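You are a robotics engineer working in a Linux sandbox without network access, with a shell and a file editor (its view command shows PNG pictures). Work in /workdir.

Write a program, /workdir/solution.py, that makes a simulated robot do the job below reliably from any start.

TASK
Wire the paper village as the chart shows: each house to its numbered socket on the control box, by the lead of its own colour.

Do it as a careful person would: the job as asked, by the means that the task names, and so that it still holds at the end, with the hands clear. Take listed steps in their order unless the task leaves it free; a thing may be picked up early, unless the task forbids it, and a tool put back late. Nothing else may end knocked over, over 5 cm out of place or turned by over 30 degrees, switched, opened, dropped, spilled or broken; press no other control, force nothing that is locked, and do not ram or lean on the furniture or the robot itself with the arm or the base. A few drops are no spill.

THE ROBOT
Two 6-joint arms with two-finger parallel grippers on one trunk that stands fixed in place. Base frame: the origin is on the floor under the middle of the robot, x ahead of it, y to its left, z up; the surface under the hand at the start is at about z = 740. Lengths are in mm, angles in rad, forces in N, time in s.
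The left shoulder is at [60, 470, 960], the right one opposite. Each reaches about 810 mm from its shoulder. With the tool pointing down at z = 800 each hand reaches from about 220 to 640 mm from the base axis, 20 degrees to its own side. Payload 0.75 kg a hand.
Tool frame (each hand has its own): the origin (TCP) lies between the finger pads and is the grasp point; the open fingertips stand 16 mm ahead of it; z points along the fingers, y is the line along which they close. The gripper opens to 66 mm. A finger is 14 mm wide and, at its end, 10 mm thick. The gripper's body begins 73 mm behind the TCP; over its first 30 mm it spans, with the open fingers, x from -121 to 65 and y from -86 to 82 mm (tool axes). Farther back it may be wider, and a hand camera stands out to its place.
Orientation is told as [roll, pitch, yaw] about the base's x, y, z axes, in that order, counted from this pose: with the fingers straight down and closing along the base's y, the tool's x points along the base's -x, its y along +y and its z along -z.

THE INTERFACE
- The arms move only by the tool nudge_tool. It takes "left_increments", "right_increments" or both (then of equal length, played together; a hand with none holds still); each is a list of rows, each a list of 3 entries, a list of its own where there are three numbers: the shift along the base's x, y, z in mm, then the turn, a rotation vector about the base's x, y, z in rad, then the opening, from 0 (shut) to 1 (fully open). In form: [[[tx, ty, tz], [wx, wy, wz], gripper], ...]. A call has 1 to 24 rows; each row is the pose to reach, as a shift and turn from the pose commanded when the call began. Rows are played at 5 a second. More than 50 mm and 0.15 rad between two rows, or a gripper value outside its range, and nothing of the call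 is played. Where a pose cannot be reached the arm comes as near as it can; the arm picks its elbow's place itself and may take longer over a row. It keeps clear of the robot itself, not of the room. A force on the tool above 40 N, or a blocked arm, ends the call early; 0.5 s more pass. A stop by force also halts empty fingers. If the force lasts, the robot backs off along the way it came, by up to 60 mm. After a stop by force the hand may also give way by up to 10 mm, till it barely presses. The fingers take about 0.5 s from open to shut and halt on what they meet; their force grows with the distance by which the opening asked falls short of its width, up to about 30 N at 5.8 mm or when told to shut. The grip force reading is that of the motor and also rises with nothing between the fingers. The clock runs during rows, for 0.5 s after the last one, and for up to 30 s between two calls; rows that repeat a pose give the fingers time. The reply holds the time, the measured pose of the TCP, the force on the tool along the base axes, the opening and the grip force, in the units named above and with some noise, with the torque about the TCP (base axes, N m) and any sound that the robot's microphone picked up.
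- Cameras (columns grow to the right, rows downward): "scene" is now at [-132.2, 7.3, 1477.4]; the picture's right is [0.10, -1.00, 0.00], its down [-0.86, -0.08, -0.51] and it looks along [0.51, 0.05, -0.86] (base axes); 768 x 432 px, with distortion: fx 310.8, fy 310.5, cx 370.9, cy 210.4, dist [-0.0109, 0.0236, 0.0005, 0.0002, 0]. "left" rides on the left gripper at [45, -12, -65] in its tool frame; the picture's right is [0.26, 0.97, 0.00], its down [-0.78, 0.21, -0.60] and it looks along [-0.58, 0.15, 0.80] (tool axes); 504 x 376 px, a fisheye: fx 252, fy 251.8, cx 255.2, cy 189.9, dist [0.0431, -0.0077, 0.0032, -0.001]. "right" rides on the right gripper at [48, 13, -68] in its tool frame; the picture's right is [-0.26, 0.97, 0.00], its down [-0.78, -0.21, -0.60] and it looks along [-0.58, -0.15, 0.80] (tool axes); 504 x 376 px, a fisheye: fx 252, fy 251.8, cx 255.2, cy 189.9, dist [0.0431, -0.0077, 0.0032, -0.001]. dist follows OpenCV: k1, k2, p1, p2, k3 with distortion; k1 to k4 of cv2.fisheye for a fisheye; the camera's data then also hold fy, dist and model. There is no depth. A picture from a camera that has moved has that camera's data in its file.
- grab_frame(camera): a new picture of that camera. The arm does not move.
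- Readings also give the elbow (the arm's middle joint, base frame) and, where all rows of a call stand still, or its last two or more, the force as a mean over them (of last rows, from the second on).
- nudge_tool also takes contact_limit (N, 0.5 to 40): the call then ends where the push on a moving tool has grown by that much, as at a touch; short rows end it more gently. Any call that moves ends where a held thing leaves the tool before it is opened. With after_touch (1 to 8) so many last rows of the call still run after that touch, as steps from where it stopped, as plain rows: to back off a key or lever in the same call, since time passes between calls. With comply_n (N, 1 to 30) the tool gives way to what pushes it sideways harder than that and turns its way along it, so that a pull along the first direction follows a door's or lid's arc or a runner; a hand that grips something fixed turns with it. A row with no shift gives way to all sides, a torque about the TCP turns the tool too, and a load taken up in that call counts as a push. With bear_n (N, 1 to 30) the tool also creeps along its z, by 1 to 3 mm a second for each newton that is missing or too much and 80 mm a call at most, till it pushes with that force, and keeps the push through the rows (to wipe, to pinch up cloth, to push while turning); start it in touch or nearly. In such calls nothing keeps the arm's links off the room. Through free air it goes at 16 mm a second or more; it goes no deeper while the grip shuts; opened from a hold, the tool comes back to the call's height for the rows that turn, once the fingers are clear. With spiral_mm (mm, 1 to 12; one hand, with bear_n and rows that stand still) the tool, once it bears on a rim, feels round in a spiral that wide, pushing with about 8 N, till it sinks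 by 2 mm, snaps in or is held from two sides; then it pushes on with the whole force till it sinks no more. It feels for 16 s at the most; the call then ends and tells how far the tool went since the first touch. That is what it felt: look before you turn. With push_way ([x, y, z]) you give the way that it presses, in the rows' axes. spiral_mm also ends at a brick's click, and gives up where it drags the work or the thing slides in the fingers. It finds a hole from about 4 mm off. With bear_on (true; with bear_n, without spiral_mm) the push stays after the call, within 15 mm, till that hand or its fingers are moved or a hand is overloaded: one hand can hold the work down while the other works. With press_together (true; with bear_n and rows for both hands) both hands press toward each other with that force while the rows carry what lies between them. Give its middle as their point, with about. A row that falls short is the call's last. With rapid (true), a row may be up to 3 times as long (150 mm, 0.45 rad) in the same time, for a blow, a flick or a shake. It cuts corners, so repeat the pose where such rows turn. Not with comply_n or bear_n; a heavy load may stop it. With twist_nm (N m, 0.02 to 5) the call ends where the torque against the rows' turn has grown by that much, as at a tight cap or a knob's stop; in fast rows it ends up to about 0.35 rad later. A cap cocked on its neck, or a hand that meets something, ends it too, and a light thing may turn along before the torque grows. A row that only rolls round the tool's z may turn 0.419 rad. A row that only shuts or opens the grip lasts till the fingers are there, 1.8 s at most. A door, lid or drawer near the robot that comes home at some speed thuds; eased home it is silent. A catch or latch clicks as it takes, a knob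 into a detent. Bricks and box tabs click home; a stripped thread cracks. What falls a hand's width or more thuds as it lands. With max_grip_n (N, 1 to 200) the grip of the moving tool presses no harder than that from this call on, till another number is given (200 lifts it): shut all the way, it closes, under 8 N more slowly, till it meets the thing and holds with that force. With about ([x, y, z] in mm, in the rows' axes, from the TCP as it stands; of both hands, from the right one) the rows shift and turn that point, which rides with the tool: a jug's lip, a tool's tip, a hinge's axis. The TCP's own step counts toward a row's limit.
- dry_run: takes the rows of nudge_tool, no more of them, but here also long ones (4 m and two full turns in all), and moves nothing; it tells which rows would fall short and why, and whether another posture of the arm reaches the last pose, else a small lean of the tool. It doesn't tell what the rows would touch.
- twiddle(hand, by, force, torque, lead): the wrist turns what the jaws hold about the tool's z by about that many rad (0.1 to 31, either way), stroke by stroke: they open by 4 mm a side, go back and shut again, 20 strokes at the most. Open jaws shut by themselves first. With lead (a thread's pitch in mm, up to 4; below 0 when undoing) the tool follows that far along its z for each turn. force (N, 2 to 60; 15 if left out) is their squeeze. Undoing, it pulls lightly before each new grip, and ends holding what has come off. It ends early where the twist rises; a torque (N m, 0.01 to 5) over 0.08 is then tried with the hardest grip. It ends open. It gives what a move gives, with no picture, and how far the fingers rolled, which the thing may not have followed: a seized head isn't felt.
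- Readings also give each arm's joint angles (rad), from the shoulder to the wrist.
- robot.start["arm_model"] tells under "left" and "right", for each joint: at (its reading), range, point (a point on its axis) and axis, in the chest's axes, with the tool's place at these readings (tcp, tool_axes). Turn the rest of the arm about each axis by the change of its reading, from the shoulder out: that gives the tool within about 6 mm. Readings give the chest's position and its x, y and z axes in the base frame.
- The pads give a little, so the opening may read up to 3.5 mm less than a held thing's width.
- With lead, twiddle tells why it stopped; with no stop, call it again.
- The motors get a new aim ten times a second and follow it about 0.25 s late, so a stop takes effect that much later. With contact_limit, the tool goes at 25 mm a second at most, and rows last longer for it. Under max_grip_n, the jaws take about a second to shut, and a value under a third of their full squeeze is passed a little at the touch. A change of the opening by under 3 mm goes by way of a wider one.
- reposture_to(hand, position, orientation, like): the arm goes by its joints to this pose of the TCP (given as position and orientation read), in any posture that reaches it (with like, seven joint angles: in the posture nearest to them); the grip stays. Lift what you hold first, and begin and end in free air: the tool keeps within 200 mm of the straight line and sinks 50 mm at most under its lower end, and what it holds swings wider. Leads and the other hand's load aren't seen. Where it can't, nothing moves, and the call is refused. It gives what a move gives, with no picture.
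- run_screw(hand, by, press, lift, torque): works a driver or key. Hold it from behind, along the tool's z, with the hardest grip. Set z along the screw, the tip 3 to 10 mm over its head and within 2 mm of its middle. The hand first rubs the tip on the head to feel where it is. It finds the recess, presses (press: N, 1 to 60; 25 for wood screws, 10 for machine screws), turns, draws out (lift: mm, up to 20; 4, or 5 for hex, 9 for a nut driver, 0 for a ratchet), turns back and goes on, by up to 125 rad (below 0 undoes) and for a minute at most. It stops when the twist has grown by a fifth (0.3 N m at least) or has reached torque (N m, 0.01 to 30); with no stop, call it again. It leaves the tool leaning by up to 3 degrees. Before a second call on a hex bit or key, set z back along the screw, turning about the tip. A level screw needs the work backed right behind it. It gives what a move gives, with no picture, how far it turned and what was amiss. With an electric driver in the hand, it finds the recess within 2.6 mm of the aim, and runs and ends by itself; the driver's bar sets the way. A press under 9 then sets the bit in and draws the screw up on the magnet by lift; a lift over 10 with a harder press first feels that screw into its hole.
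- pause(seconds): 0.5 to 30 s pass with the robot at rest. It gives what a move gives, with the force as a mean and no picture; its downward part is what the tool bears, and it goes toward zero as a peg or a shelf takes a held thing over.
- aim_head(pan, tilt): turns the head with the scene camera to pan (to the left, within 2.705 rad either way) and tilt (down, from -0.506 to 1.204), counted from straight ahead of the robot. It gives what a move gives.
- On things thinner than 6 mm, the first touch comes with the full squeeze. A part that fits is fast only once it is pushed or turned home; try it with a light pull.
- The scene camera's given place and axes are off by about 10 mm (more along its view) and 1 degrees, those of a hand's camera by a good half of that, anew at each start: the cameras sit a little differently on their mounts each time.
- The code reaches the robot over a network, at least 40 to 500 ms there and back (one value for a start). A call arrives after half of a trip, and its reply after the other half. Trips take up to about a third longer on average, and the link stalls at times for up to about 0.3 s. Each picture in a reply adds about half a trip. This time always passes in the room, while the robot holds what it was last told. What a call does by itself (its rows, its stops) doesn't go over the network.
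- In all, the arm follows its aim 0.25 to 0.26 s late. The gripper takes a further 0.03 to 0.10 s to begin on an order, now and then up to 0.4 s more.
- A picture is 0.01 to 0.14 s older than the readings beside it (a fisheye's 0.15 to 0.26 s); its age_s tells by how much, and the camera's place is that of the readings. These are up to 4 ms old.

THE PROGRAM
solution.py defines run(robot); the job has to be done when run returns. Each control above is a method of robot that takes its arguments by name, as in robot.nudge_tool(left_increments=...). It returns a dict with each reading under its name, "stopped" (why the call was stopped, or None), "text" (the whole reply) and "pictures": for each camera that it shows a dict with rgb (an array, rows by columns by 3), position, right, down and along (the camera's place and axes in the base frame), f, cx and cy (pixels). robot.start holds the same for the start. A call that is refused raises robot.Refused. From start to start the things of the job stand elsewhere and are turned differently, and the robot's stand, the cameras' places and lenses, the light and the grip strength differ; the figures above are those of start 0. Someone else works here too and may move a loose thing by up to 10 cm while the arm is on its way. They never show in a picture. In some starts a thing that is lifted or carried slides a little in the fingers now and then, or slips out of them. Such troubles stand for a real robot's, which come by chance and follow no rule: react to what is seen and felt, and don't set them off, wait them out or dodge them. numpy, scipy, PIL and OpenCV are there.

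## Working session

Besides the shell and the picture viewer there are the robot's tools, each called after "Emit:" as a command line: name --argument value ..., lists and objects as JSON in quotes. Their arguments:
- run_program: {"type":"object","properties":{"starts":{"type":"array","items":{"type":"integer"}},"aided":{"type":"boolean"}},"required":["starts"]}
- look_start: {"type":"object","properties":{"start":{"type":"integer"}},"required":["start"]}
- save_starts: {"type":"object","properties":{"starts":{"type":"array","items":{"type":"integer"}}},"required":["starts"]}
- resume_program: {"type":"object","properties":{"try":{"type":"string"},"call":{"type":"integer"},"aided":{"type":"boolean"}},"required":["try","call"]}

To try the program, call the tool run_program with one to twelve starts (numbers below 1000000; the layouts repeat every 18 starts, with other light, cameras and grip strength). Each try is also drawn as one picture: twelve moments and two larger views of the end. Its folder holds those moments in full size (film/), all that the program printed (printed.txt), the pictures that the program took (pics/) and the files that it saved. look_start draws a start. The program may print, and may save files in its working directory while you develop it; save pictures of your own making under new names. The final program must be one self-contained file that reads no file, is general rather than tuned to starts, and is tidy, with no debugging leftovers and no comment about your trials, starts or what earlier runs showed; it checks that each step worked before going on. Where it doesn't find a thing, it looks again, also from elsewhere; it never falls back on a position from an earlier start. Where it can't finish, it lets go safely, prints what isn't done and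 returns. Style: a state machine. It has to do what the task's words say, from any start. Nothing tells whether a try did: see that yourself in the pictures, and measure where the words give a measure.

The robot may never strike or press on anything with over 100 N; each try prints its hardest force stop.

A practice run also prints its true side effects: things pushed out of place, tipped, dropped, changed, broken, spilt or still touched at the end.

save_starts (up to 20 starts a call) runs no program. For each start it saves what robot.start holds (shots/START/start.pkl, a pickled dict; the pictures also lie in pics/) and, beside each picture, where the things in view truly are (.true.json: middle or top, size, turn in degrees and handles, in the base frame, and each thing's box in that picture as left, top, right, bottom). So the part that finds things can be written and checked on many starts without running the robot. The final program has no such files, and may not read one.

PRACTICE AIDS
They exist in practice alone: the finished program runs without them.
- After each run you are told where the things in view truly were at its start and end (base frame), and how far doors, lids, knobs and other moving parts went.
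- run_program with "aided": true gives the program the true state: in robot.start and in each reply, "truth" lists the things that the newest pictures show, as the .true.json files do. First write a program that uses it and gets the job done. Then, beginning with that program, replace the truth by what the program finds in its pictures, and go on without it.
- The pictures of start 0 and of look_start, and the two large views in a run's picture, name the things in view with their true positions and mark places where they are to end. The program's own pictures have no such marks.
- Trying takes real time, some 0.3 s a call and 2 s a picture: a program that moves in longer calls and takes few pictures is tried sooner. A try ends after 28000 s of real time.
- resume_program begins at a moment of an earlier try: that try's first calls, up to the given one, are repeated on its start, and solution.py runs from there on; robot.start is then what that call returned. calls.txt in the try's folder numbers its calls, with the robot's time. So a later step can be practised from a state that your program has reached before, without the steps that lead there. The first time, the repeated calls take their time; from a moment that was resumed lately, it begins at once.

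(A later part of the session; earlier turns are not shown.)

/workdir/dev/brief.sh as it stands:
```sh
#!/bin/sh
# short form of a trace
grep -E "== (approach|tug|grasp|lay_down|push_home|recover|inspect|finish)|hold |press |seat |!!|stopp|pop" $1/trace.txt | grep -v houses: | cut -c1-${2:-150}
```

Emit:
run_program --starts '[23,25,29,26,22,30,31,32,33,34,35,41]' --aided true

```text
start 23: the program ran to its end; ended at 539 s after 324 calls; force stops 0; side effects: none; picture: runs/019_start23/film.png
truly, at the start (base frame, mm): green lead middle [337.0, -179.0, 743.0]; green plug middle [301.0, 81.0, 746.0], turned 8.0 degrees; green plug middle [373.0, -439.0, 746.0], turned 8.0 degrees; red lead middle [404.0, -230.0, 743.0]; red plug middle [345.0, 26.0, 747.0], turned 11.0 degrees; red plug middle [464.0, -486.0, 746.0], turned 13.0 degrees; pink lead middle [397.0, 36.0, 744.0]; pink plug middle [427.0, 296.0, 746.0], turned -6.0 degrees; pink plug middle [368.0, -224.0, 746.0], turned -1.0 degrees; yellow lead middle [399.0, -90.0, 744.0]; yellow plug middle [423.0, 169.0, 747.0], turned -1.0 degrees; yellow plug middle [381.0, -350.0, 747.0], turned -3.0 degrees; blue lead middle [446.0, -76.0, 743.0]; blue plug middle [455.0, 186.0, 746.0], turned -2.0 degrees; blue plug middle [440.0, -339.0, 746.0], turned 1.0 degrees
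truly, at the end (base frame, mm): green lead middle [392.0, -157.0, 755.0]; green plug middle [508.0, -4.0, 774.0], turned -90.0 degrees; green plug middle [508.0, -310.0, 774.0], turned -58.0 degrees; red lead middle [413.0, 37.0, 758.0]; red plug middle [508.0, 230.0, 773.0], turned 87.0 degrees; red plug middle [507.0, -77.0, 774.0], turned -81.0 degrees; pink lead middle [415.0, -222.0, 752.0]; pink plug middle [507.0, -39.0, 774.0], turned -92.0 degrees; pink plug middle [507.0, -420.0, 773.0], turned -90.0 degrees; yellow lead middle [416.0, 3.0, 754.0]; yellow plug middle [508.0, 120.0, 773.0], turned 86.0 degrees; yellow plug middle [507.0, 31.0, 774.0], turned 93.0 degrees; blue lead middle [406.0, -87.0, 754.0]; blue plug middle [508.0, -112.0, 774.0], turned -89.0 degrees; blue plug middle [507.0, -200.0, 774.0], turned 93.0 degrees
284 push_home left red hole 0 gap 1.8
304 push_home left yellow hole 1 gap 4.8
324 done: every house is wired to its socket
324 rounds 14 t 538.8 cpu 76

start 25: the program ran to its end; ended at 578 s after 334 calls; force stops 0; side effects: none; picture: runs/019_start25/film.png
truly, at the start (base frame, mm): green lead middle [274.0, 110.0, 743.0]; green plug middle [321.0, 368.0, 746.0], turned -10.0 degrees; green plug middle [227.0, -149.0, 746.0], turned -10.0 degrees; red lead middle [325.0, -140.0, 743.0]; red plug middle [299.0, 122.0, 746.0], turned 6.0 degrees; red plug middle [350.0, -401.0, 746.0], turned 6.0 degrees; pink lead middle [341.0, 108.0, 743.0]; pink plug middle [361.0, 370.0, 746.0], turned -4.0 degrees; pink plug middle [320.0, -154.0, 746.0], turned -4.0 degrees; yellow lead middle [382.0, -96.0, 743.0]; yellow plug middle [356.0, 164.0, 746.0], turned 6.0 degrees; yellow plug middle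 [410.0, -355.0, 746.0], turned 5.0 degrees; blue lead middle [415.0, -27.0, 743.0]; blue plug middle [371.0, 232.0, 746.0], turned 2.0 degrees; blue plug middle [459.0, -285.0, 747.0], turned 4.0 degrees
truly, at the end (base frame, mm): green lead middle [342.0, -101.0, 754.0]; green plug middle [457.0, 46.0, 774.0], turned -88.0 degrees; green plug middle [457.0, -260.0, 773.0], turned 98.0 degrees; red lead middle [347.0, 111.0, 754.0]; red plug middle [458.0, 280.0, 773.0], turned 87.0 degrees; red plug middle [458.0, -26.0, 774.0], turned 91.0 degrees; pink lead middle [370.0, -163.0, 755.0]; pink plug middle [457.0, 11.0, 774.0], turned -92.0 degrees; yellow lead middle [375.0, 43.0, 753.0]; yellow plug middle [457.0, 170.0, 773.0], turned 90.0 degrees; yellow plug middle [457.0, 82.0, 773.0], turned 94.0 degrees; blue lead middle [354.0, -57.0, 754.0]; blue plug middle [457.0, -61.0, 774.0], turned -93.0 degrees; blue plug middle [458.0, -150.0, 774.0], turned 91.0 degrees
148 push ended early: stopped in row 6 (left hand): the arm was blocked; the commanded pose 
315 push_home left red hole 0 gap 1.8
334 done: every house is wired to its socket
334 rounds 14 t 578.1 cpu 95

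start 29: the program ran to its end; ended at 691 s after 370 calls; force stops 0; side effects: none; picture: runs/019_start29/film.png
truly, at the start (base frame, mm): green lead middle [239.0, -61.0, 743.0]; green plug middle [235.0, 202.0, 746.0], turned 1.0 degrees; green plug middle [242.0, -324.0, 746.0], turned 1.0 degrees; red lead middle [277.0, -35.0, 743.0]; red plug middle [273.0, 227.0, 746.0], turned 1.0 degrees; red plug middle [282.0, -298.0, 746.0], turned 1.0 degrees; pink lead middle [335.0, -138.0, 743.0]; pink plug middle [334.0, 125.0, 746.0], turned 0.0 degrees; pink plug middle [335.0, -401.0, 746.0], turned 0.0 degrees; yellow lead middle [416.0, -138.0, 744.0]; yellow plug middle [429.0, 123.0, 746.0], turned -3.0 degrees; yellow plug middle [402.0, -397.0, 746.0], turned -1.0 degrees; blue lead middle [396.0, -57.0, 743.0]; blue plug middle [361.0, 200.0, 746.0], turned 8.0 degrees; blue plug middle [441.0, -314.0, 747.0], turned 3.0 degrees
truly, at the end (base frame, mm): green lead middle [342.0, -104.0, 754.0]; green plug middle [458.0, 46.0, 774.0], turned -90.0 degrees; green plug middle [458.0, -260.0, 774.0], turned -114.0 degrees; red lead middle [343.0, 123.0, 754.0]; red plug middle [458.0, 280.0, 774.0], turned -90.0 degrees; red plug middle [458.0, -26.0, 774.0], turned 88.0 degrees; pink lead middle [371.0, -168.0, 752.0]; pink plug middle [457.0, 11.0, 774.0], turned -95.0 degrees; pink plug middle [457.0, -370.0, 773.0], turned 101.0 degrees; yellow lead middle [381.0, 38.0, 756.0]; yellow plug middle [458.0, 170.0, 774.0], turned 89.0 degrees; yellow plug middle [457.0, 81.0, 774.0], turned 82.0 degrees; blue lead middle [344.0, -45.0, 754.0]; blue plug middle [456.0, -61.0, 774.0], turned -92.0 degrees; blue plug middle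 [458.0, -150.0, 774.0], turned -56.0 degrees; wiring chart middle [735.0, -115.0, 903.0], turned -82.0 degrees
260 green lead: plug didn't go in
315 push_home left red hole 0 gap 2.0
333 push_home left yellow hole 1 gap 1.7
351 push_home right green hole 8 gap 1.8
370 done: every house is wired to its socket
370 rounds 16 t 690.8 cpu 113

start 26: the program ran to its end; ended at 615 s after 349 calls; force stops 0; side effects: none; picture: runs/019_start26/film.png
truly, at the start (base frame, mm): green lead middle [243.0, -87.0, 743.0]; green plug middle [243.0, 176.0, 746.0], turned 0.0 degrees; green plug middle [244.0, -350.0, 746.0], turned 0.0 degrees; red lead middle [288.0, -84.0, 743.0]; red plug middle [298.0, 178.0, 746.0], turned -2.0 degrees; red plug middle [278.0, -347.0, 746.0], turned -2.0 degrees; pink lead middle [424.0, 31.0, 743.0]; pink plug middle [412.0, 294.0, 746.0], turned 3.0 degrees; pink plug middle [436.0, -231.0, 746.0], turned 3.0 degrees; yellow lead middle [340.0, -56.0, 743.0]; yellow plug middle [334.0, 206.0, 746.0], turned 2.0 degrees; yellow plug middle [346.0, -319.0, 746.0], turned 2.0 degrees; blue lead middle [404.0, -120.0, 743.0]; blue plug middle [385.0, 142.0, 746.0], turned 4.0 degrees; blue plug middle [423.0, -382.0, 746.0], turned 4.0 degrees; wiring chart middle [708.0, -94.0, 903.0], turned -93.0 degrees
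truly, at the end (base frame, mm): green lead middle [342.0, -151.0, 754.0]; green plug middle [457.0, -4.0, 773.0], turned -87.0 degrees; green plug middle [457.0, -310.0, 773.0], turned -123.0 degrees; red lead middle [354.0, 47.0, 755.0]; red plug middle [458.0, 230.0, 774.0], turned -87.0 degrees; red plug middle [458.0, -76.0, 774.0], turned 90.0 degrees; pink lead middle [367.0, -220.0, 754.0]; pink plug middle [457.0, -40.0, 773.0], turned -85.0 degrees; yellow lead middle [363.0, 4.0, 756.0]; yellow plug middle [458.0, 120.0, 774.0], turned -87.0 degrees; yellow plug middle [457.0, 32.0, 773.0], turned 95.0 degrees; blue lead middle [373.0, -107.0, 762.0]; blue plug middle [458.0, -112.0, 774.0], turned -84.0 degrees; blue plug middle [457.0, -200.0, 774.0], turned -88.0 degrees
349 done: every house is wired to its socket
349 rounds 15 t 614.5 cpu 98

start 22: the program ran to its end; ended at 575 s after 351 calls; force stops 0; side effects: none; picture: runs/019_start22/film.png
truly, at the start (base frame, mm): green lead middle [237.0, 3.0, 743.0]; green plug middle [236.0, 266.0, 746.0], turned 1.0 degrees; green plug middle [239.0, -260.0, 746.0], turned 1.0 degrees; red lead middle [280.0, -10.0, 743.0]; red plug middle [280.0, 253.0, 746.0], turned 0.0 degrees; red plug middle [281.0, -273.0, 746.0], turned 0.0 degrees; pink lead middle [318.0, -95.0, 743.0]; pink plug middle [320.0, 168.0, 746.0], turned 0.0 degrees; pink plug middle [315.0, -358.0, 746.0], turned 0.0 degrees; yellow lead middle [360.0, -55.0, 743.0]; yellow plug middle [354.0, 208.0, 746.0], turned 2.0 degrees; yellow plug middle [367.0, -317.0, 746.0], turned 2.0 degrees; blue lead middle [433.0, -66.0, 743.0]; blue plug middle [429.0, 196.0, 746.0], turned 1.0 degrees; blue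 plug middle [437.0, -329.0, 746.0], turned 1.0 degrees; wiring chart middle [697.0, -18.0, 903.0], turned -88.0 degrees
truly, at the end (base frame, mm): green lead middle [342.0, -102.0, 755.0]; green plug middle [458.0, 46.0, 774.0], turned -89.0 degrees; green plug middle [458.0, -260.0, 774.0], turned -92.0 degrees; red lead middle [342.0, 124.0, 754.0]; red plug middle [458.0, 280.0, 774.0], turned -89.0 degrees; red plug middle [458.0, -26.0, 774.0], turned 91.0 degrees; pink lead middle [369.0, -165.0, 756.0]; pink plug middle [458.0, 10.0, 774.0], turned -90.0 degrees; pink plug middle [457.0, -370.0, 774.0], turned 90.0 degrees; yellow lead middle [375.0, 40.0, 759.0]; yellow plug middle [458.0, 170.0, 774.0], turned -90.0 degrees; yellow plug middle [458.0, 81.0, 774.0], turned 91.0 degrees; blue lead middle [350.0, -50.0, 755.0]; blue plug middle [458.0, -62.0, 774.0], turned -90.0 degrees; blue plug middle [458.0, -150.0, 774.0], turned 89.0 degrees; wiring chart middle [697.0, -18.0, 903.0], turned -88.0 degrees
126 yellow lead: plug not gripped
292 push_home right blue hole 7 gap 1.8
310 push_home left red hole 0 gap 1.8
330 push_home right green hole 8 gap 1.7
351 done: every house is wired to its socket
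351 rounds 16 t 575.0 cpu 93

start 30: the program ran to its end; ended at 527 s after 300 calls; force stops 0; side effects: none; picture: runs/019_start30/film.png
truly, at the start (base frame, mm): green lead middle [228.0, -221.0, 743.0]; green plug middle [224.0, 42.0, 746.0], turned 1.0 degrees; green plug middle [232.0, -484.0, 746.0], turned 1.0 degrees; red lead middle [405.0, -272.0, 743.0]; red plug middle [440.0, -11.0, 747.0], turned -8.0 degrees; red plug middle [366.0, -533.0, 747.0], turned -8.0 degrees; pink lead middle [312.0, -182.0, 743.0]; pink plug middle [330.0, 80.0, 746.0], turned -4.0 degrees; pink plug middle [293.0, -444.0, 746.0], turned -4.0 degrees; yellow lead middle [403.0, -238.0, 743.0]; yellow plug middle [382.0, 11.0, 746.0], turned 2.0 degrees; yellow plug middle [419.0, -484.0, 747.0], turned -20.0 degrees; blue lead middle [391.0, -150.0, 744.0]; blue plug middle [394.0, 111.0, 746.0], turned -5.0 degrees; blue plug middle [381.0, -410.0, 750.0], turned 4.0 degrees
truly, at the end (base frame, mm): green lead middle [341.0, -207.0, 754.0]; green plug middle [458.0, -54.0, 774.0], turned -90.0 degrees; green plug middle [457.0, -360.0, 773.0], turned -104.0 degrees; red lead middle [394.0, -12.0, 767.0]; red plug middle [458.0, 179.0, 774.0], turned 92.0 degrees; red plug middle [458.0, -126.0, 774.0], turned 90.0 degrees; pink lead middle [367.0, -267.0, 751.0]; pink plug middle [457.0, -90.0, 773.0], turned 83.0 degrees; pink plug middle [458.0, -470.0, 774.0], turned 89.0 degrees; yellow lead middle [402.0, -49.0, 764.0]; yellow plug middle [457.0, 69.0, 775.0], turned -88.0 degrees; yellow plug middle [457.0, -18.0, 773.0], turned 92.0 degrees; blue lead middle [335.0, -172.0, 753.0]; blue plug middle [457.0, -162.0, 775.0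], turned -92.0 degrees; blue plug middle [458.0, -250.0, 774.0], turned 95.0 degrees
300 done: every house is wired to its socket
300 rounds 13 t 527.4 cpu 99

start 31: the program ran to its end; ended at 531 s after 299 calls; force stops 0; side effects: none; picture: runs/019_start31/film.png
truly, at the start (base frame, mm): green lead middle [283.0, 64.0, 743.0]; green plug middle [320.0, 323.0, 746.0], turned -8.0 degrees; green plug middle [246.0, -196.0, 747.0], turned -7.0 degrees; red lead middle [259.0, -117.0, 743.0]; red plug middle [274.0, 144.0, 746.0], turned -3.0 degrees; red plug middle [251.0, -378.0, 746.0], turned -1.0 degrees; pink lead middle [289.0, -57.0, 743.0]; pink plug middle [318.0, 204.0, 746.0], turned -6.0 degrees; pink plug middle [262.0, -319.0, 746.0], turned -6.0 degrees; yellow lead middle [374.0, -125.0, 743.0]; yellow plug middle [359.0, 137.0, 746.0], turned 3.0 degrees; yellow plug middle [389.0, -388.0, 746.0], turned 3.0 degrees; blue lead middle [426.0, -95.0, 743.0]; blue plug middle [420.0, 168.0, 746.0], turned 1.0 degrees; blue plug middle [431.0, -357.0, 746.0], turned 1.0 degrees
truly, at the end (base frame, mm): green lead middle [343.0, -100.0, 752.0]; green plug middle [458.0, 46.0, 774.0], turned -90.0 degrees; green plug middle [457.0, -260.0, 773.0], turned 115.0 degrees; red lead middle [342.0, 129.0, 754.0]; red plug middle [458.0, 280.0, 773.0], turned -63.0 degrees; red plug middle [458.0, -27.0, 774.0], turned 88.0 degrees; pink lead middle [363.0, -181.0, 756.0]; pink plug middle [458.0, 10.0, 774.0], turned -87.0 degrees; pink plug middle [458.0, -370.0, 774.0], turned 92.0 degrees; yellow lead middle [373.0, 45.0, 754.0]; yellow plug middle [458.0, 170.0, 774.0], turned -89.0 degrees; yellow plug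 middle [458.0, 81.0, 774.0], turned -80.0 degrees; blue lead middle [351.0, -41.0, 753.0]; blue plug middle [456.0, -62.0, 774.0], turned -92.0 degrees; blue plug middle [458.0, -150.0, 774.0], turned 90.0 degrees; wiring chart middle [742.0, -151.0, 903.0], turned -101.0 degrees
164 green lead: plug not gripped
299 done: every house is wired to its socket
299 rounds 13 t 530.9 cpu 86

start 32: the program ran to its end; ended at 754 s after 358 calls; force stops 1, the hardest at 40 N; side effects: none; picture: runs/019_start32/film.png
truly, at the start (base frame, mm): green lead middle [245.0, 5.0, 743.0]; green plug middle [262.0, 267.0, 746.0], turned -4.0 degrees; green plug middle [227.0, -257.0, 746.0], turned -4.0 degrees; red lead middle [301.0, -127.0, 743.0]; red plug middle [277.0, 135.0, 746.0], turned 5.0 degrees; red plug middle [324.0, -389.0, 746.0], turned 5.0 degrees; pink lead middle [375.0, -153.0, 743.0]; pink plug middle [327.0, 103.0, 746.0], turned 22.0 degrees; pink plug middle [382.0, -414.0, 746.0], turned -3.0 degrees; yellow lead middle [428.0, 61.0, 743.0]; yellow plug middle [378.0, 314.0, 746.0], turned 4.0 degrees; yellow plug middle [453.0, -193.0, 746.0], turned -11.0 degrees; blue lead middle [408.0, -59.0, 743.0]; blue plug middle [411.0, 200.0, 746.0], turned 8.0 degrees; blue plug middle [414.0, -320.0, 746.0], turned 3.0 degrees
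truly, at the end (base frame, mm): green lead middle [343.0, -101.0, 755.0]; green plug middle [458.0, 46.0, 774.0], turned -91.0 degrees; green plug middle [458.0, -260.0, 774.0], turned -94.0 degrees; red lead middle [344.0, 115.0, 752.0]; red plug middle [457.0, 280.0, 773.0], turned 80.0 degrees; red plug middle [458.0, -26.0, 774.0], turned 89.0 degrees; pink lead middle [378.0, -165.0, 750.0]; pink plug middle [457.0, 10.0, 774.0], turned -91.0 degrees; pink plug middle [458.0, -370.0, 774.0], turned 90.0 degrees; yellow lead middle [361.0, 65.0, 756.0]; yellow plug middle [458.0, 170.0, 774.0], turned -91.0 degrees; yellow plug middle [458.0, 82.0, 774.0], turned 89.0 degrees; blue lead middle [385.0, -26.0, 758.0]; blue plug middle [458.0, -62.0, 774.0], turned 88.0 degrees; blue plug middle [458.0, -150.0, 774.0], turned 90.0 degrees; wiring chart middle [704.0, -179.0, 903.0], turned -84.0 degrees
188 hindered: stopped in row 8 (left hand): the force on the tool passed its limit a
236 blue lead: plug didn't go in
358 done: every house is wired to its socket
358 rounds 16 t 754.2 cpu 122

start 33: the program ran to its end; ended at 530 s after 314 calls; force stops 0; side effects: none; picture: runs/019_start33/film.png
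truly, at the start (base frame, mm): green lead middle [326.0, 12.0, 743.0]; green plug middle [377.0, 266.0, 746.0], turned -8.0 degrees; green plug middle [277.0, -244.0, 746.0], turned -11.0 degrees; red lead middle [311.0, -84.0, 743.0]; red plug middle [327.0, 176.0, 746.0], turned -13.0 degrees; red plug middle [299.0, -344.0, 746.0], turned -7.0 degrees; pink lead middle [377.0, -110.0, 743.0]; pink plug middle [384.0, 152.0, 746.0], turned -1.0 degrees; pink plug middle [369.0, -373.0, 746.0], turned -1.0 degrees; yellow lead middle [414.0, -173.0, 743.0]; yellow plug middle [436.0, 89.0, 746.0], turned -5.0 degrees; yellow plug middle [392.0, -435.0, 746.0], turned -5.0 degrees; blue lead middle [481.0, -26.0, 743.0]; blue plug middle [482.0, 236.0, 746.0], turned 0.0 degrees; blue plug middle [480.0, -289.0, 746.0], turned 0.0 degrees
truly, at the end (base frame, mm): green lead middle [395.0, -148.0, 754.0]; green plug middle [508.0, -4.0, 774.0], turned -88.0 degrees; green plug middle [508.0, -310.0, 774.0], turned 90.0 degrees; red lead middle [395.0, 64.0, 755.0]; red plug middle [508.0, 230.0, 774.0], turned -88.0 degrees; red plug middle [508.0, -76.0, 774.0], turned 90.0 degrees; pink lead middle [423.0, -213.0, 755.0]; pink plug middle [508.0, -40.0, 774.0], turned -91.0 degrees; yellow lead middle [426.0, -9.0, 757.0]; yellow plug middle [508.0, 120.0, 774.0], turned 90.0 degrees; yellow plug middle [508.0, 31.0, 774.0], turned 92.0 degrees; blue lead middle [391.0, -101.0, 756.0]; blue plug middle [508.0, -112.0, 774.0], turned -90.0 degrees; blue plug middle [508.0, -200.0, 774.0], turned -90.0 degrees
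314 done: every house is wired to its socket
314 rounds 13 t 529.9 cpu 91

start 34: the program ran to its end; ended at 1176 s after 673 calls; force stops 1, the hardest at 40 N; side effects: none; picture: runs/019_start34/film.png
truly, at the start (base frame, mm): green lead middle [236.0, -100.0, 743.0]; green plug middle [224.0, 162.0, 746.0], turned 3.0 degrees; green plug middle [248.0, -363.0, 746.0], turned 3.0 degrees; red lead middle [398.0, 66.0, 744.0]; red plug middle [344.0, 320.0, 746.0], turned 10.0 degrees; red plug middle [460.0, -188.0, 747.0], turned 5.0 degrees; pink lead middle [392.0, -134.0, 743.0]; pink plug middle [442.0, 114.0, 746.0], turned 2.0 degrees; pink plug middle [362.0, -390.0, 746.0], turned -9.0 degrees; yellow lead middle [354.0, -55.0, 743.0]; yellow plug middle [350.0, 208.0, 747.0], turned 1.0 degrees; yellow plug middle [355.0, -318.0, 746.0], turned -2.0 degrees; blue lead middle [428.0, -74.0, 743.0]; blue plug middle [405.0, 188.0, 746.0], turned 3.0 degrees; blue plug middle [435.0, -335.0, 746.0], turned 4.0 degrees; wiring chart middle [751.0, 17.0, 903.0], turned -96.0 degrees
truly, at the end (base frame, mm): green lead middle [342.0, -108.0, 755.0]; green plug middle [458.0, 46.0, 774.0], turned -90.0 degrees; green plug middle [458.0, -260.0, 774.0], turned 92.0 degrees; red lead middle [313.0, 130.0, 750.0]; red plug middle [342.0, 281.0, 749.0], turned 31.0 degrees; red plug middle [458.0, -26.0, 774.0], turned -88.0 degrees; pink lead middle [370.0, -167.0, 752.0]; pink plug middle [458.0, 10.0, 774.0], turned -89.0 degrees; pink plug middle [458.0, -370.0, 774.0], turned 90.0 degrees; yellow lead middle [370.0, 42.0, 757.0]; yellow plug middle [458.0, 170.0, 774.0], turned -90.0 degrees; yellow plug middle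 [457.0, 81.0, 774.0], turned 93.0 degrees; blue lead middle [349.0, -39.0, 753.0]; blue plug middle [457.0, -62.0, 774.0], turned -89.0 degrees; blue plug middle [458.0, -150.0, 774.0], turned 90.0 degrees
306 push_home left red hole 0 gap 4.3
332 push_home left red hole 0 gap 3.2
352 push_home left red hole 0 gap 3.2
370 push_home left red hole 0 gap 4.3
388 push_home right green hole 8 gap 1.7
612 hindered: stopped in row 1 (left hand): the force on the tool passed its limit a
673 cut [1, 2, 3, 4, 5, 6, 7, 8, 9]
673 rounds 34 t 1175.4 cpu 192

start 35: the program ran to its end; ended at 528 s after 274 calls; force stops 0; side effects: none; picture: runs/019_start35/film.png
truly, at the start (base frame, mm): green lead middle [360.0, -141.0, 743.0]; green plug middle [405.0, 117.0, 746.0], turned -20.0 degrees; green plug middle [345.0, -403.0, 746.0], turned -1.0 degrees; red lead middle [248.0, -27.0, 743.0]; red plug middle [271.0, 235.0, 746.0], turned -5.0 degrees; red plug middle [225.0, -288.0, 746.0], turned -5.0 degrees; pink lead middle [323.0, 63.0, 743.0]; pink plug middle [311.0, 323.0, 747.0], turned 2.0 degrees; pink plug middle [322.0, -196.0, 747.0], turned -12.0 degrees; yellow lead middle [329.0, -14.0, 743.0]; yellow plug middle [357.0, 247.0, 747.0], turned -4.0 degrees; yellow plug middle [311.0, -276.0, 747.0], turned -4.0 degrees; blue lead middle [422.0, 59.0, 743.0]; blue plug middle [415.0, 322.0, 746.0], turned 2.0 degrees; blue plug middle [428.0, -203.0, 746.0], turned 2.0 degrees
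truly, at the end (base frame, mm): green lead middle [355.0, -136.0, 753.0]; green plug middle [457.0, 46.0, 774.0], turned -92.0 degrees; green plug middle [458.0, -260.0, 774.0], turned 91.0 degrees; red lead middle [345.0, 114.0, 753.0]; red plug middle [458.0, 280.0, 774.0], turned -88.0 degrees; red plug middle [457.0, -27.0, 774.0], turned 91.0 degrees; pink lead middle [369.0, -165.0, 757.0]; pink plug middle [458.0, 10.0, 774.0], turned -91.0 degrees; pink plug middle [457.0, -370.0, 773.0], turned -96.0 degrees; yellow lead middle [355.0, 61.0, 753.0]; yellow plug middle [458.0, 170.0, 774.0], turned -89.0 degrees; yellow plug middle [457.0, 81.0, 774.0], turned -91.0 degrees; blue lead middle [329.0, -80.0, 754.0]; blue plug middle [457.0, -61.0, 774.0], turned -111.0 degrees; blue plug middle [458.0, -150.0, 774.0], turned 90.0 degrees; wiring chart middle [697.0, -121.0, 903.0], turned -91.0 degrees
102 push ended early: stopped in row 6 (left hand): the arm was blocked; the commanded pose 
274 done: every house is wired to its socket
274 rounds 12 t 527.5 cpu 81

start 41: the program ran to its end; ended at 1164 s after 645 calls; force stops 0; side effects: none; picture: runs/019_start41/film.png
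truly, at the start (base frame, mm): green lead middle [337.0, -179.0, 743.0]; green plug middle [301.0, 81.0, 746.0], turned 8.0 degrees; green plug middle [373.0, -439.0, 746.0], turned 8.0 degrees; red lead middle [404.0, -230.0, 743.0]; red plug middle [345.0, 26.0, 747.0], turned 11.0 degrees; red plug middle [464.0, -486.0, 746.0], turned 13.0 degrees; pink lead middle [397.0, 36.0, 744.0]; pink plug middle [427.0, 296.0, 746.0], turned -6.0 degrees; pink plug middle [368.0, -224.0, 746.0], turned -1.0 degrees; yellow lead middle [399.0, -90.0, 744.0]; yellow plug middle [423.0, 169.0, 747.0], turned -1.0 degrees; yellow plug middle [381.0, -350.0, 747.0], turned -3.0 degrees; blue lead middle [446.0, -76.0, 743.0]; blue plug middle [455.0, 186.0, 746.0], turned -2.0 degrees; blue plug middle [440.0, -339.0, 746.0], turned 1.0 degrees
truly, at the end (base frame, mm): green lead middle [402.0, -155.0, 757.0]; green plug middle [508.0, -4.0, 774.0], turned -92.0 degrees; green plug middle [508.0, -310.0, 774.0], turned 89.0 degrees; red lead middle [333.0, -59.0, 742.0]; red plug middle [508.0, -76.0, 774.0], turned -90.0 degrees; pink lead middle [420.0, -211.0, 757.0]; pink plug middle [507.0, -40.0, 775.0], turned -91.0 degrees; pink plug middle [507.0, -419.0, 774.0], turned -92.0 degrees; yellow lead middle [426.0, -4.0, 760.0]; yellow plug middle [507.0, 119.0, 774.0], turned 93.0 degrees; yellow plug middle [507.0, 31.0, 774.0], turned 93.0 degrees; blue lead middle [389.0, -106.0, 760.0]; blue plug middle [507.0, -112.0, 773.0], turned -86.0 degrees; blue plug middle [507.0, -200.0, 774.0], turned 83.0 degrees; wiring chart middle [788.0, -73.0, 903.0], turned -95.0 degrees
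224 push_home left yellow hole 1 gap 2.3
364 push_home left red hole 0 gap 3.0
383 push_home left red hole 0 gap 3.2
432 push_home left yellow hole 2 gap 1.7
440 push ended early: stopped in row 7 (left hand): the arm was blocked; the commanded pose 
463 hindered: stopped in row 4 (right hand): the held thing left the tool; the comma
528 red lead: plug not gripped
592 red lead: no plug where it can be picked up
645 cut [1, 2, 3, 4, 5, 6, 7, 8, 9]
645 rounds 29 t 1163.7 cpu 192
```

```bash
cd /workdir/runs; for s in 34 41; do echo "-- $s"; grep -E " ins 0 | seat 0 " 019_start$s/trace.txt | awk '{printf "%s:%s%s ", $1,($3=="seat"?"S":""),$7}'; echo; ../dev/brief.sh 019_start$s 160 | awk -v n=$([ $s = 34 ] && echo 368 || echo 360) '$1>n' | grep -v "press 3 \|== grasp\|== inspect" | head -48; done
```

```text
-- 34
165:S0.0 306:1.0 306:0.5 306:11.5 323:S-0.5 332:0.5 332:1.0 332:8.0 343:S0.0 352:0.5 352:0.5 352:8.5 361:S0.5 370:0.5 370:1.0 370:11.5 379:S0.0 388:0.5 388:0.5 388:11.0 447:S0.5 456:0.5 456:0.5 456:9.5 506:S-0.5 515:0.0 515:0.5 515:11.5 564:S-0.5 573:0.0 573:0.5 573:11.0 643:S0.5 652:0.5 652:1.0 652:11.5 
370 t685 == push_home left red hole 0 gap 4.3 cpu 117
375 t699    press 12.0 gap 3.1 (0.0, 0.0)
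376 t702    press 20.0 gap 3.2 (0.0, 0.0)
379 t704    seat 0 red gap 0.0 (458,280,774|91) (458,-27,774|89)
388 t714 == push_home right green hole 8 gap 1.7 cpu 120
394 t729    press 12.0 gap 2.3 (0.0, 0.0)
395 t732    press 20.0 gap 2.2 (0.0, 0.0)
398 t735    seat 8 green gap -0.5 (458,46,774|90) (458,-260,774|90)
410 t752 == tug left red [369.5 236.7 746.5] yaw 50 -> [261.3 210.7] stance [5. 0.] cost 11.9 cpu 129
417 t772    l 15 [259.3 208.4 765.6  49.7   5.    0. ] e [ 0.1  0.1  2.9 -0.2 -0.  -0.2] F [0.6 0.  2. ] w 1.8 heard: pop
430 t789 == approach left red hole 0 [323.2 297.5 746.5] yaw 33 L0.68 stance [25.  0.] cost 25.3 cpu 134
437 t803    hold [ 4.9  0.1 -0.9  0.4] lean 25 L0.66 holes [] (320,298,795|91) (458,-26,774|89)
440 t808    hold [ 4.2  0.  -0.8  0. ] lean 25 L0.72 holes [0] (428,279,770|91) (458,-26,774|89)
444 t816    press 12.0 gap -0.9 (0, 0)
447 t820    seat 0 red gap 0.5 (458,280,774|91) (458,-26,774|89)
468 t845 == tug left red [373.5 262.  746.5] yaw 36 -> [261.2 248.3] stance [5. 0.] cost 11.9 cpu 143
476 t864    l 15 [258.8 246.6 765.6  35.7   5.    0. ] e [-0.5  0.7  1.6 -0.7  0.  -0. ] F [0.5 0.1 1.9] w 1.5 heard: pop
489 t880 == approach left red hole 0 [347.6 285.5 746.5] yaw 7 L0.66 stance [25.  0.] cost 22.3 cpu 146
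496 t893    hold [ 5.9  0.4 -1.9 -1.1] lean 24 L0.62 holes [] (342,287,794|90)
499 t898    hold [ 5.5  0.2 -1.9 -0.4] lean 23 L0.67 holes [0] (430,279,771|89)
503 t906    press 12.0 gap -1.8 (0, 0)
506 t909    seat 0 red gap -0.5 (458,280,774|89)
527 t935 == tug left red [348.7 221.6 746.5] yaw 78 -> [261.3 194.1] stance [5. 0.] cost 12.4 cpu 156
534 t955    l 14 [260.6 191.1 765.6  78.    5.    0. ] e [-0.8  1.   0.4 -0.6  0.1 -0.1] F [ 0.5 -0.2  1.7] w 1.8 heard: pop
547 t972 == approach left red hole 0 [360.1 275.1 746.5] yaw 16 L0.71 stance [25.  0.] cost 23.0 cpu 159
554 t984    hold [ 3.7 -0.2 -0.6 -0.2] lean 25 L0.65 holes [] (354,278,794|90) (458,-26,774|89)
557 t990    hold [ 4.1 -0.  -0.9 -0.4] lean 24 L0.73 holes [0] (430,280,770|90) (458,-26,774|89)
561 t998    press 12.0 gap -1.1 (0, 0)
564 t1001    seat 0 red gap -0.5 (458,280,774|90) (458,-26,774|89)
585 t1028 == tug left red [388.5 272.2 774.5] yaw 19 -> [261.3 264.2] stance [5. 0.] cost 14.6 cpu 172
594 t1050    l 15 [258.4 263.2 765.6  18.7   5.    0. ] e [ 1.1  0.2  4.1 -0.5  0.4  0.3] F [0.6 0.3 2.2] w 1.9 heard: pop
607 t1066 == approach left red hole 0 [325.2 282.7 746.5] yaw 6 L0.67 stance [25.  0.] cost 25.6 cpu 175
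612 t1076    l 2 [322.6 283.2 747.4   4.8  25.2  -0.1] e [0. 0. 0. 0. 0. 0.] F [-7.2  3.3 12.3] w 16.5 stopped in row 1 (left hand): the force on the tool passe
612 t1076 !! hindered: stopped in row 1 (left hand): the force on the tool passed its limit at 40 N (the readings are from after the stop); the commanded pose i
612 t1076 == recover  cpu 176
626 t1093 == approach left red hole 0 [325.6 283.1 746.5] yaw 4 L0.68 stance [25.  0.] cost 25.8 cpu 178
633 t1105    hold [ 3.9  0.  -0.7 -0.4] lean 25 L0.64 holes [] (320,285,794|90) (458,-26,774|89)
636 t1109    hold [ 3.3 -0.1 -0.1  0.4] lean 25 L0.73 holes [0] (432,279,769|90) (458,-26,774|89)
640 t1118    press 12.0 gap -0.3 (0, 0)
643 t1121    seat 0 red gap 0.5 (458,280,774|91) (458,-26,774|89)
664 t1148 == tug left red [390.6 284.1 746.5] yaw -160 -> [261.2 284.1] stance [5. 0.] cost 13.4 cpu 191
672 t1174    l 16 [ 264.   285.1  765.6 -160.     5.     0. ] e [-0.2  1.3  2.3 -0.3 -0.2 -0.2] F [ 0.5 -0.9  1.8] w 1.9 heard: pop
673 t1175 !! cut [1, 2, 3, 4, 5, 6, 7, 8, 9]
673 t1175 !! rounds 34 t 1175.4 cpu 192
-- 41
300:S1.0 364:3.0 364:3.5 364:2.5 374:S0.5 383:3.0 383:3.5 383:3.0 393:S0.5 402:2.5 402:3.5 402:3.0 
364 t670 == push_home left red hole 0 gap 3.0 cpu 118
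370 t685    press 12.0 gap 3.2 (0.0, 0.0)
371 t688    press 20.0 gap 2.7 (0.0, 0.0)
374 t691    seat 0 red gap 0.5 (508,230,774|90) (508,-76,774|89)
383 t701 == push_home left red hole 0 gap 3.2 cpu 121
389 t715    press 12.0 gap 4.6 (0.0, 0.0)
390 t718    press 20.0 gap 3.6 (0.0, 0.0)
393 t722    seat 0 red gap 0.5 (508,230,774|91) (508,-76,774|89)
414 t747 == tug left red [434.  151.4 746.5] yaw 77 -> [306.7 110.4] stance [5. 0.] cost 10.7 cpu 131
422 t769    l 16 [306.  107.5 765.6  76.8   5.    0. ] e [ 2.5  3.8  0.8 -0.   0.1 -0.6] F [ 0.6 -1.1  2.7] w 1.8 heard: pop
432 t781 == push_home left yellow hole 2 gap 1.7 cpu 134
439 t795    press 12.0 gap 2.3 (0.0, 0.0)
440 t797    l 10 [502.7  24.5 773.2  -1.6  25.   -0.2] e [0. 0. 0. 0. 0. 0.] F [-6.1  8.3 -1.5] w 11.5 stopped in row 7 (left hand): the arm was blocked; the co
440 t797 !! push ended early: stopped in row 7 (left hand): the arm was blocked; the commanded pose is now the measured one
440 t797    press 20.0 gap 2.3 (0.0, 0.0)
443 t801    seat 2 yellow gap 0.5 (507,120,774|89) (508,32,774|90)
455 t816 == tug right red [378.  -65.6 746.5] yaw 102 -> [306.7 -49.2] stance [5. 0.] cost 22.0 cpu 140
463 t840    r 13 [381.8 -68.5 775.1 102.4   5.4  -0.5] e [0. 0. 0. 0. 0. 0.] F [0.6 0.4 1. ] w 0.0 stopped in row 4 (right hand): the held thing left the tool; 
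463 t840 !! hindered: stopped in row 4 (right hand): the held thing left the tool; the commanded pose is now the measured one
463 t840 == recover  cpu 141
486 t869 == tug right red [ 400.3 -104.2  746.5] yaw 13 -> [ 306.7 -106.2] stance [5. 0.] cost 24.7 cpu 148
493 t890    r 14 [ 303.7 -106.8  765.6   12.6    5.     0. ] e [-4.  -5.8  1.3  0.1 -1.2 -0.9] F [-0.1  0.3  1.6] w 2.0 heard: pop
515 t919 == approach right red hole 5 [ 347.6 -162.   774.5] yaw -150 L0.51 stance [25.  0.] cost 51.6 cpu 157
528 t957 !! red lead: plug not gripped
534 t969 == approach right red hole 5 [418.6 -82.1 746.5] yaw 41 L0.66 stance [25.  0.] cost 51.0 cpu 162
543 t984    hold [ 8.5  0.1  0.4 13.9] lean 39 L0.57 holes [] (233,25,617|14) (421,-79,793|76)
546 t991    hold [7.7 0.2 0.2 0.6] lean 39 L0.64 holes [5] (233,25,617|14) (480,-76,769|91)
550 t998    press 12.0 gap -0.4 (0, 0)
553 t1002    seat 5 red gap -1.5 (233,25,617|14) (508,-76,774|92)
565 t1017 == tug right red [371.2 -92.2 746.5] yaw 306 -> [306.5 -87.1] stance [5. 0.] cost 18.8 cpu 169
574 t1046    l 19 [ 391.5  120.6 1030.   -15.   -11.     0. ] e [ 0.4 -3.  -1.  -0.3 -0.5  0. ] F [-7.3  7.  -3.7] w 20.4 heard: pop
574 t1046    r 19 [ 383.6 -319.3 1030.    15.   -11.    -0. ] e [-6.5  5.4 -0.4  0.1 -2.3  0. ] F [-5.5 -2.2 -2.5] w 24.3 heard: pop
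585 t1057 == approach right red hole 0 [ 418.  -171.4  746.5] yaw -119 L0.46 stance [25.  5.] cost 65.2 cpu 174
592 t1080 !! red lead: no plug where it can be picked up
613 t1109 == approach right yellow hole 2 [333.8  26.2 746.5] yaw 127 L0.66 stance [30.  0.] cost 13.0 cpu 185
622 t1128    hold [-0.6  0.   0.   4.6] lean 35 L0.70 holes [] (507,119,774|89) (336,29,787|85)
626 t1138    hold [-2.   0.4  0.  -0.2] lean 34 L0.69 holes [2] (507,119,774|89) (480,33,770|91)
630 t1146    press 12.0 gap 0.5 (0, 0)
633 t1148    seat 2 yellow gap -0.5 (507,119,774|89) (507,31,774|91)
645 t1164 !! cut [1, 2, 3, 4, 5, 6, 7, 8, 9]
645 t1164 !! rounds 29 t 1163.7 cpu 192
```

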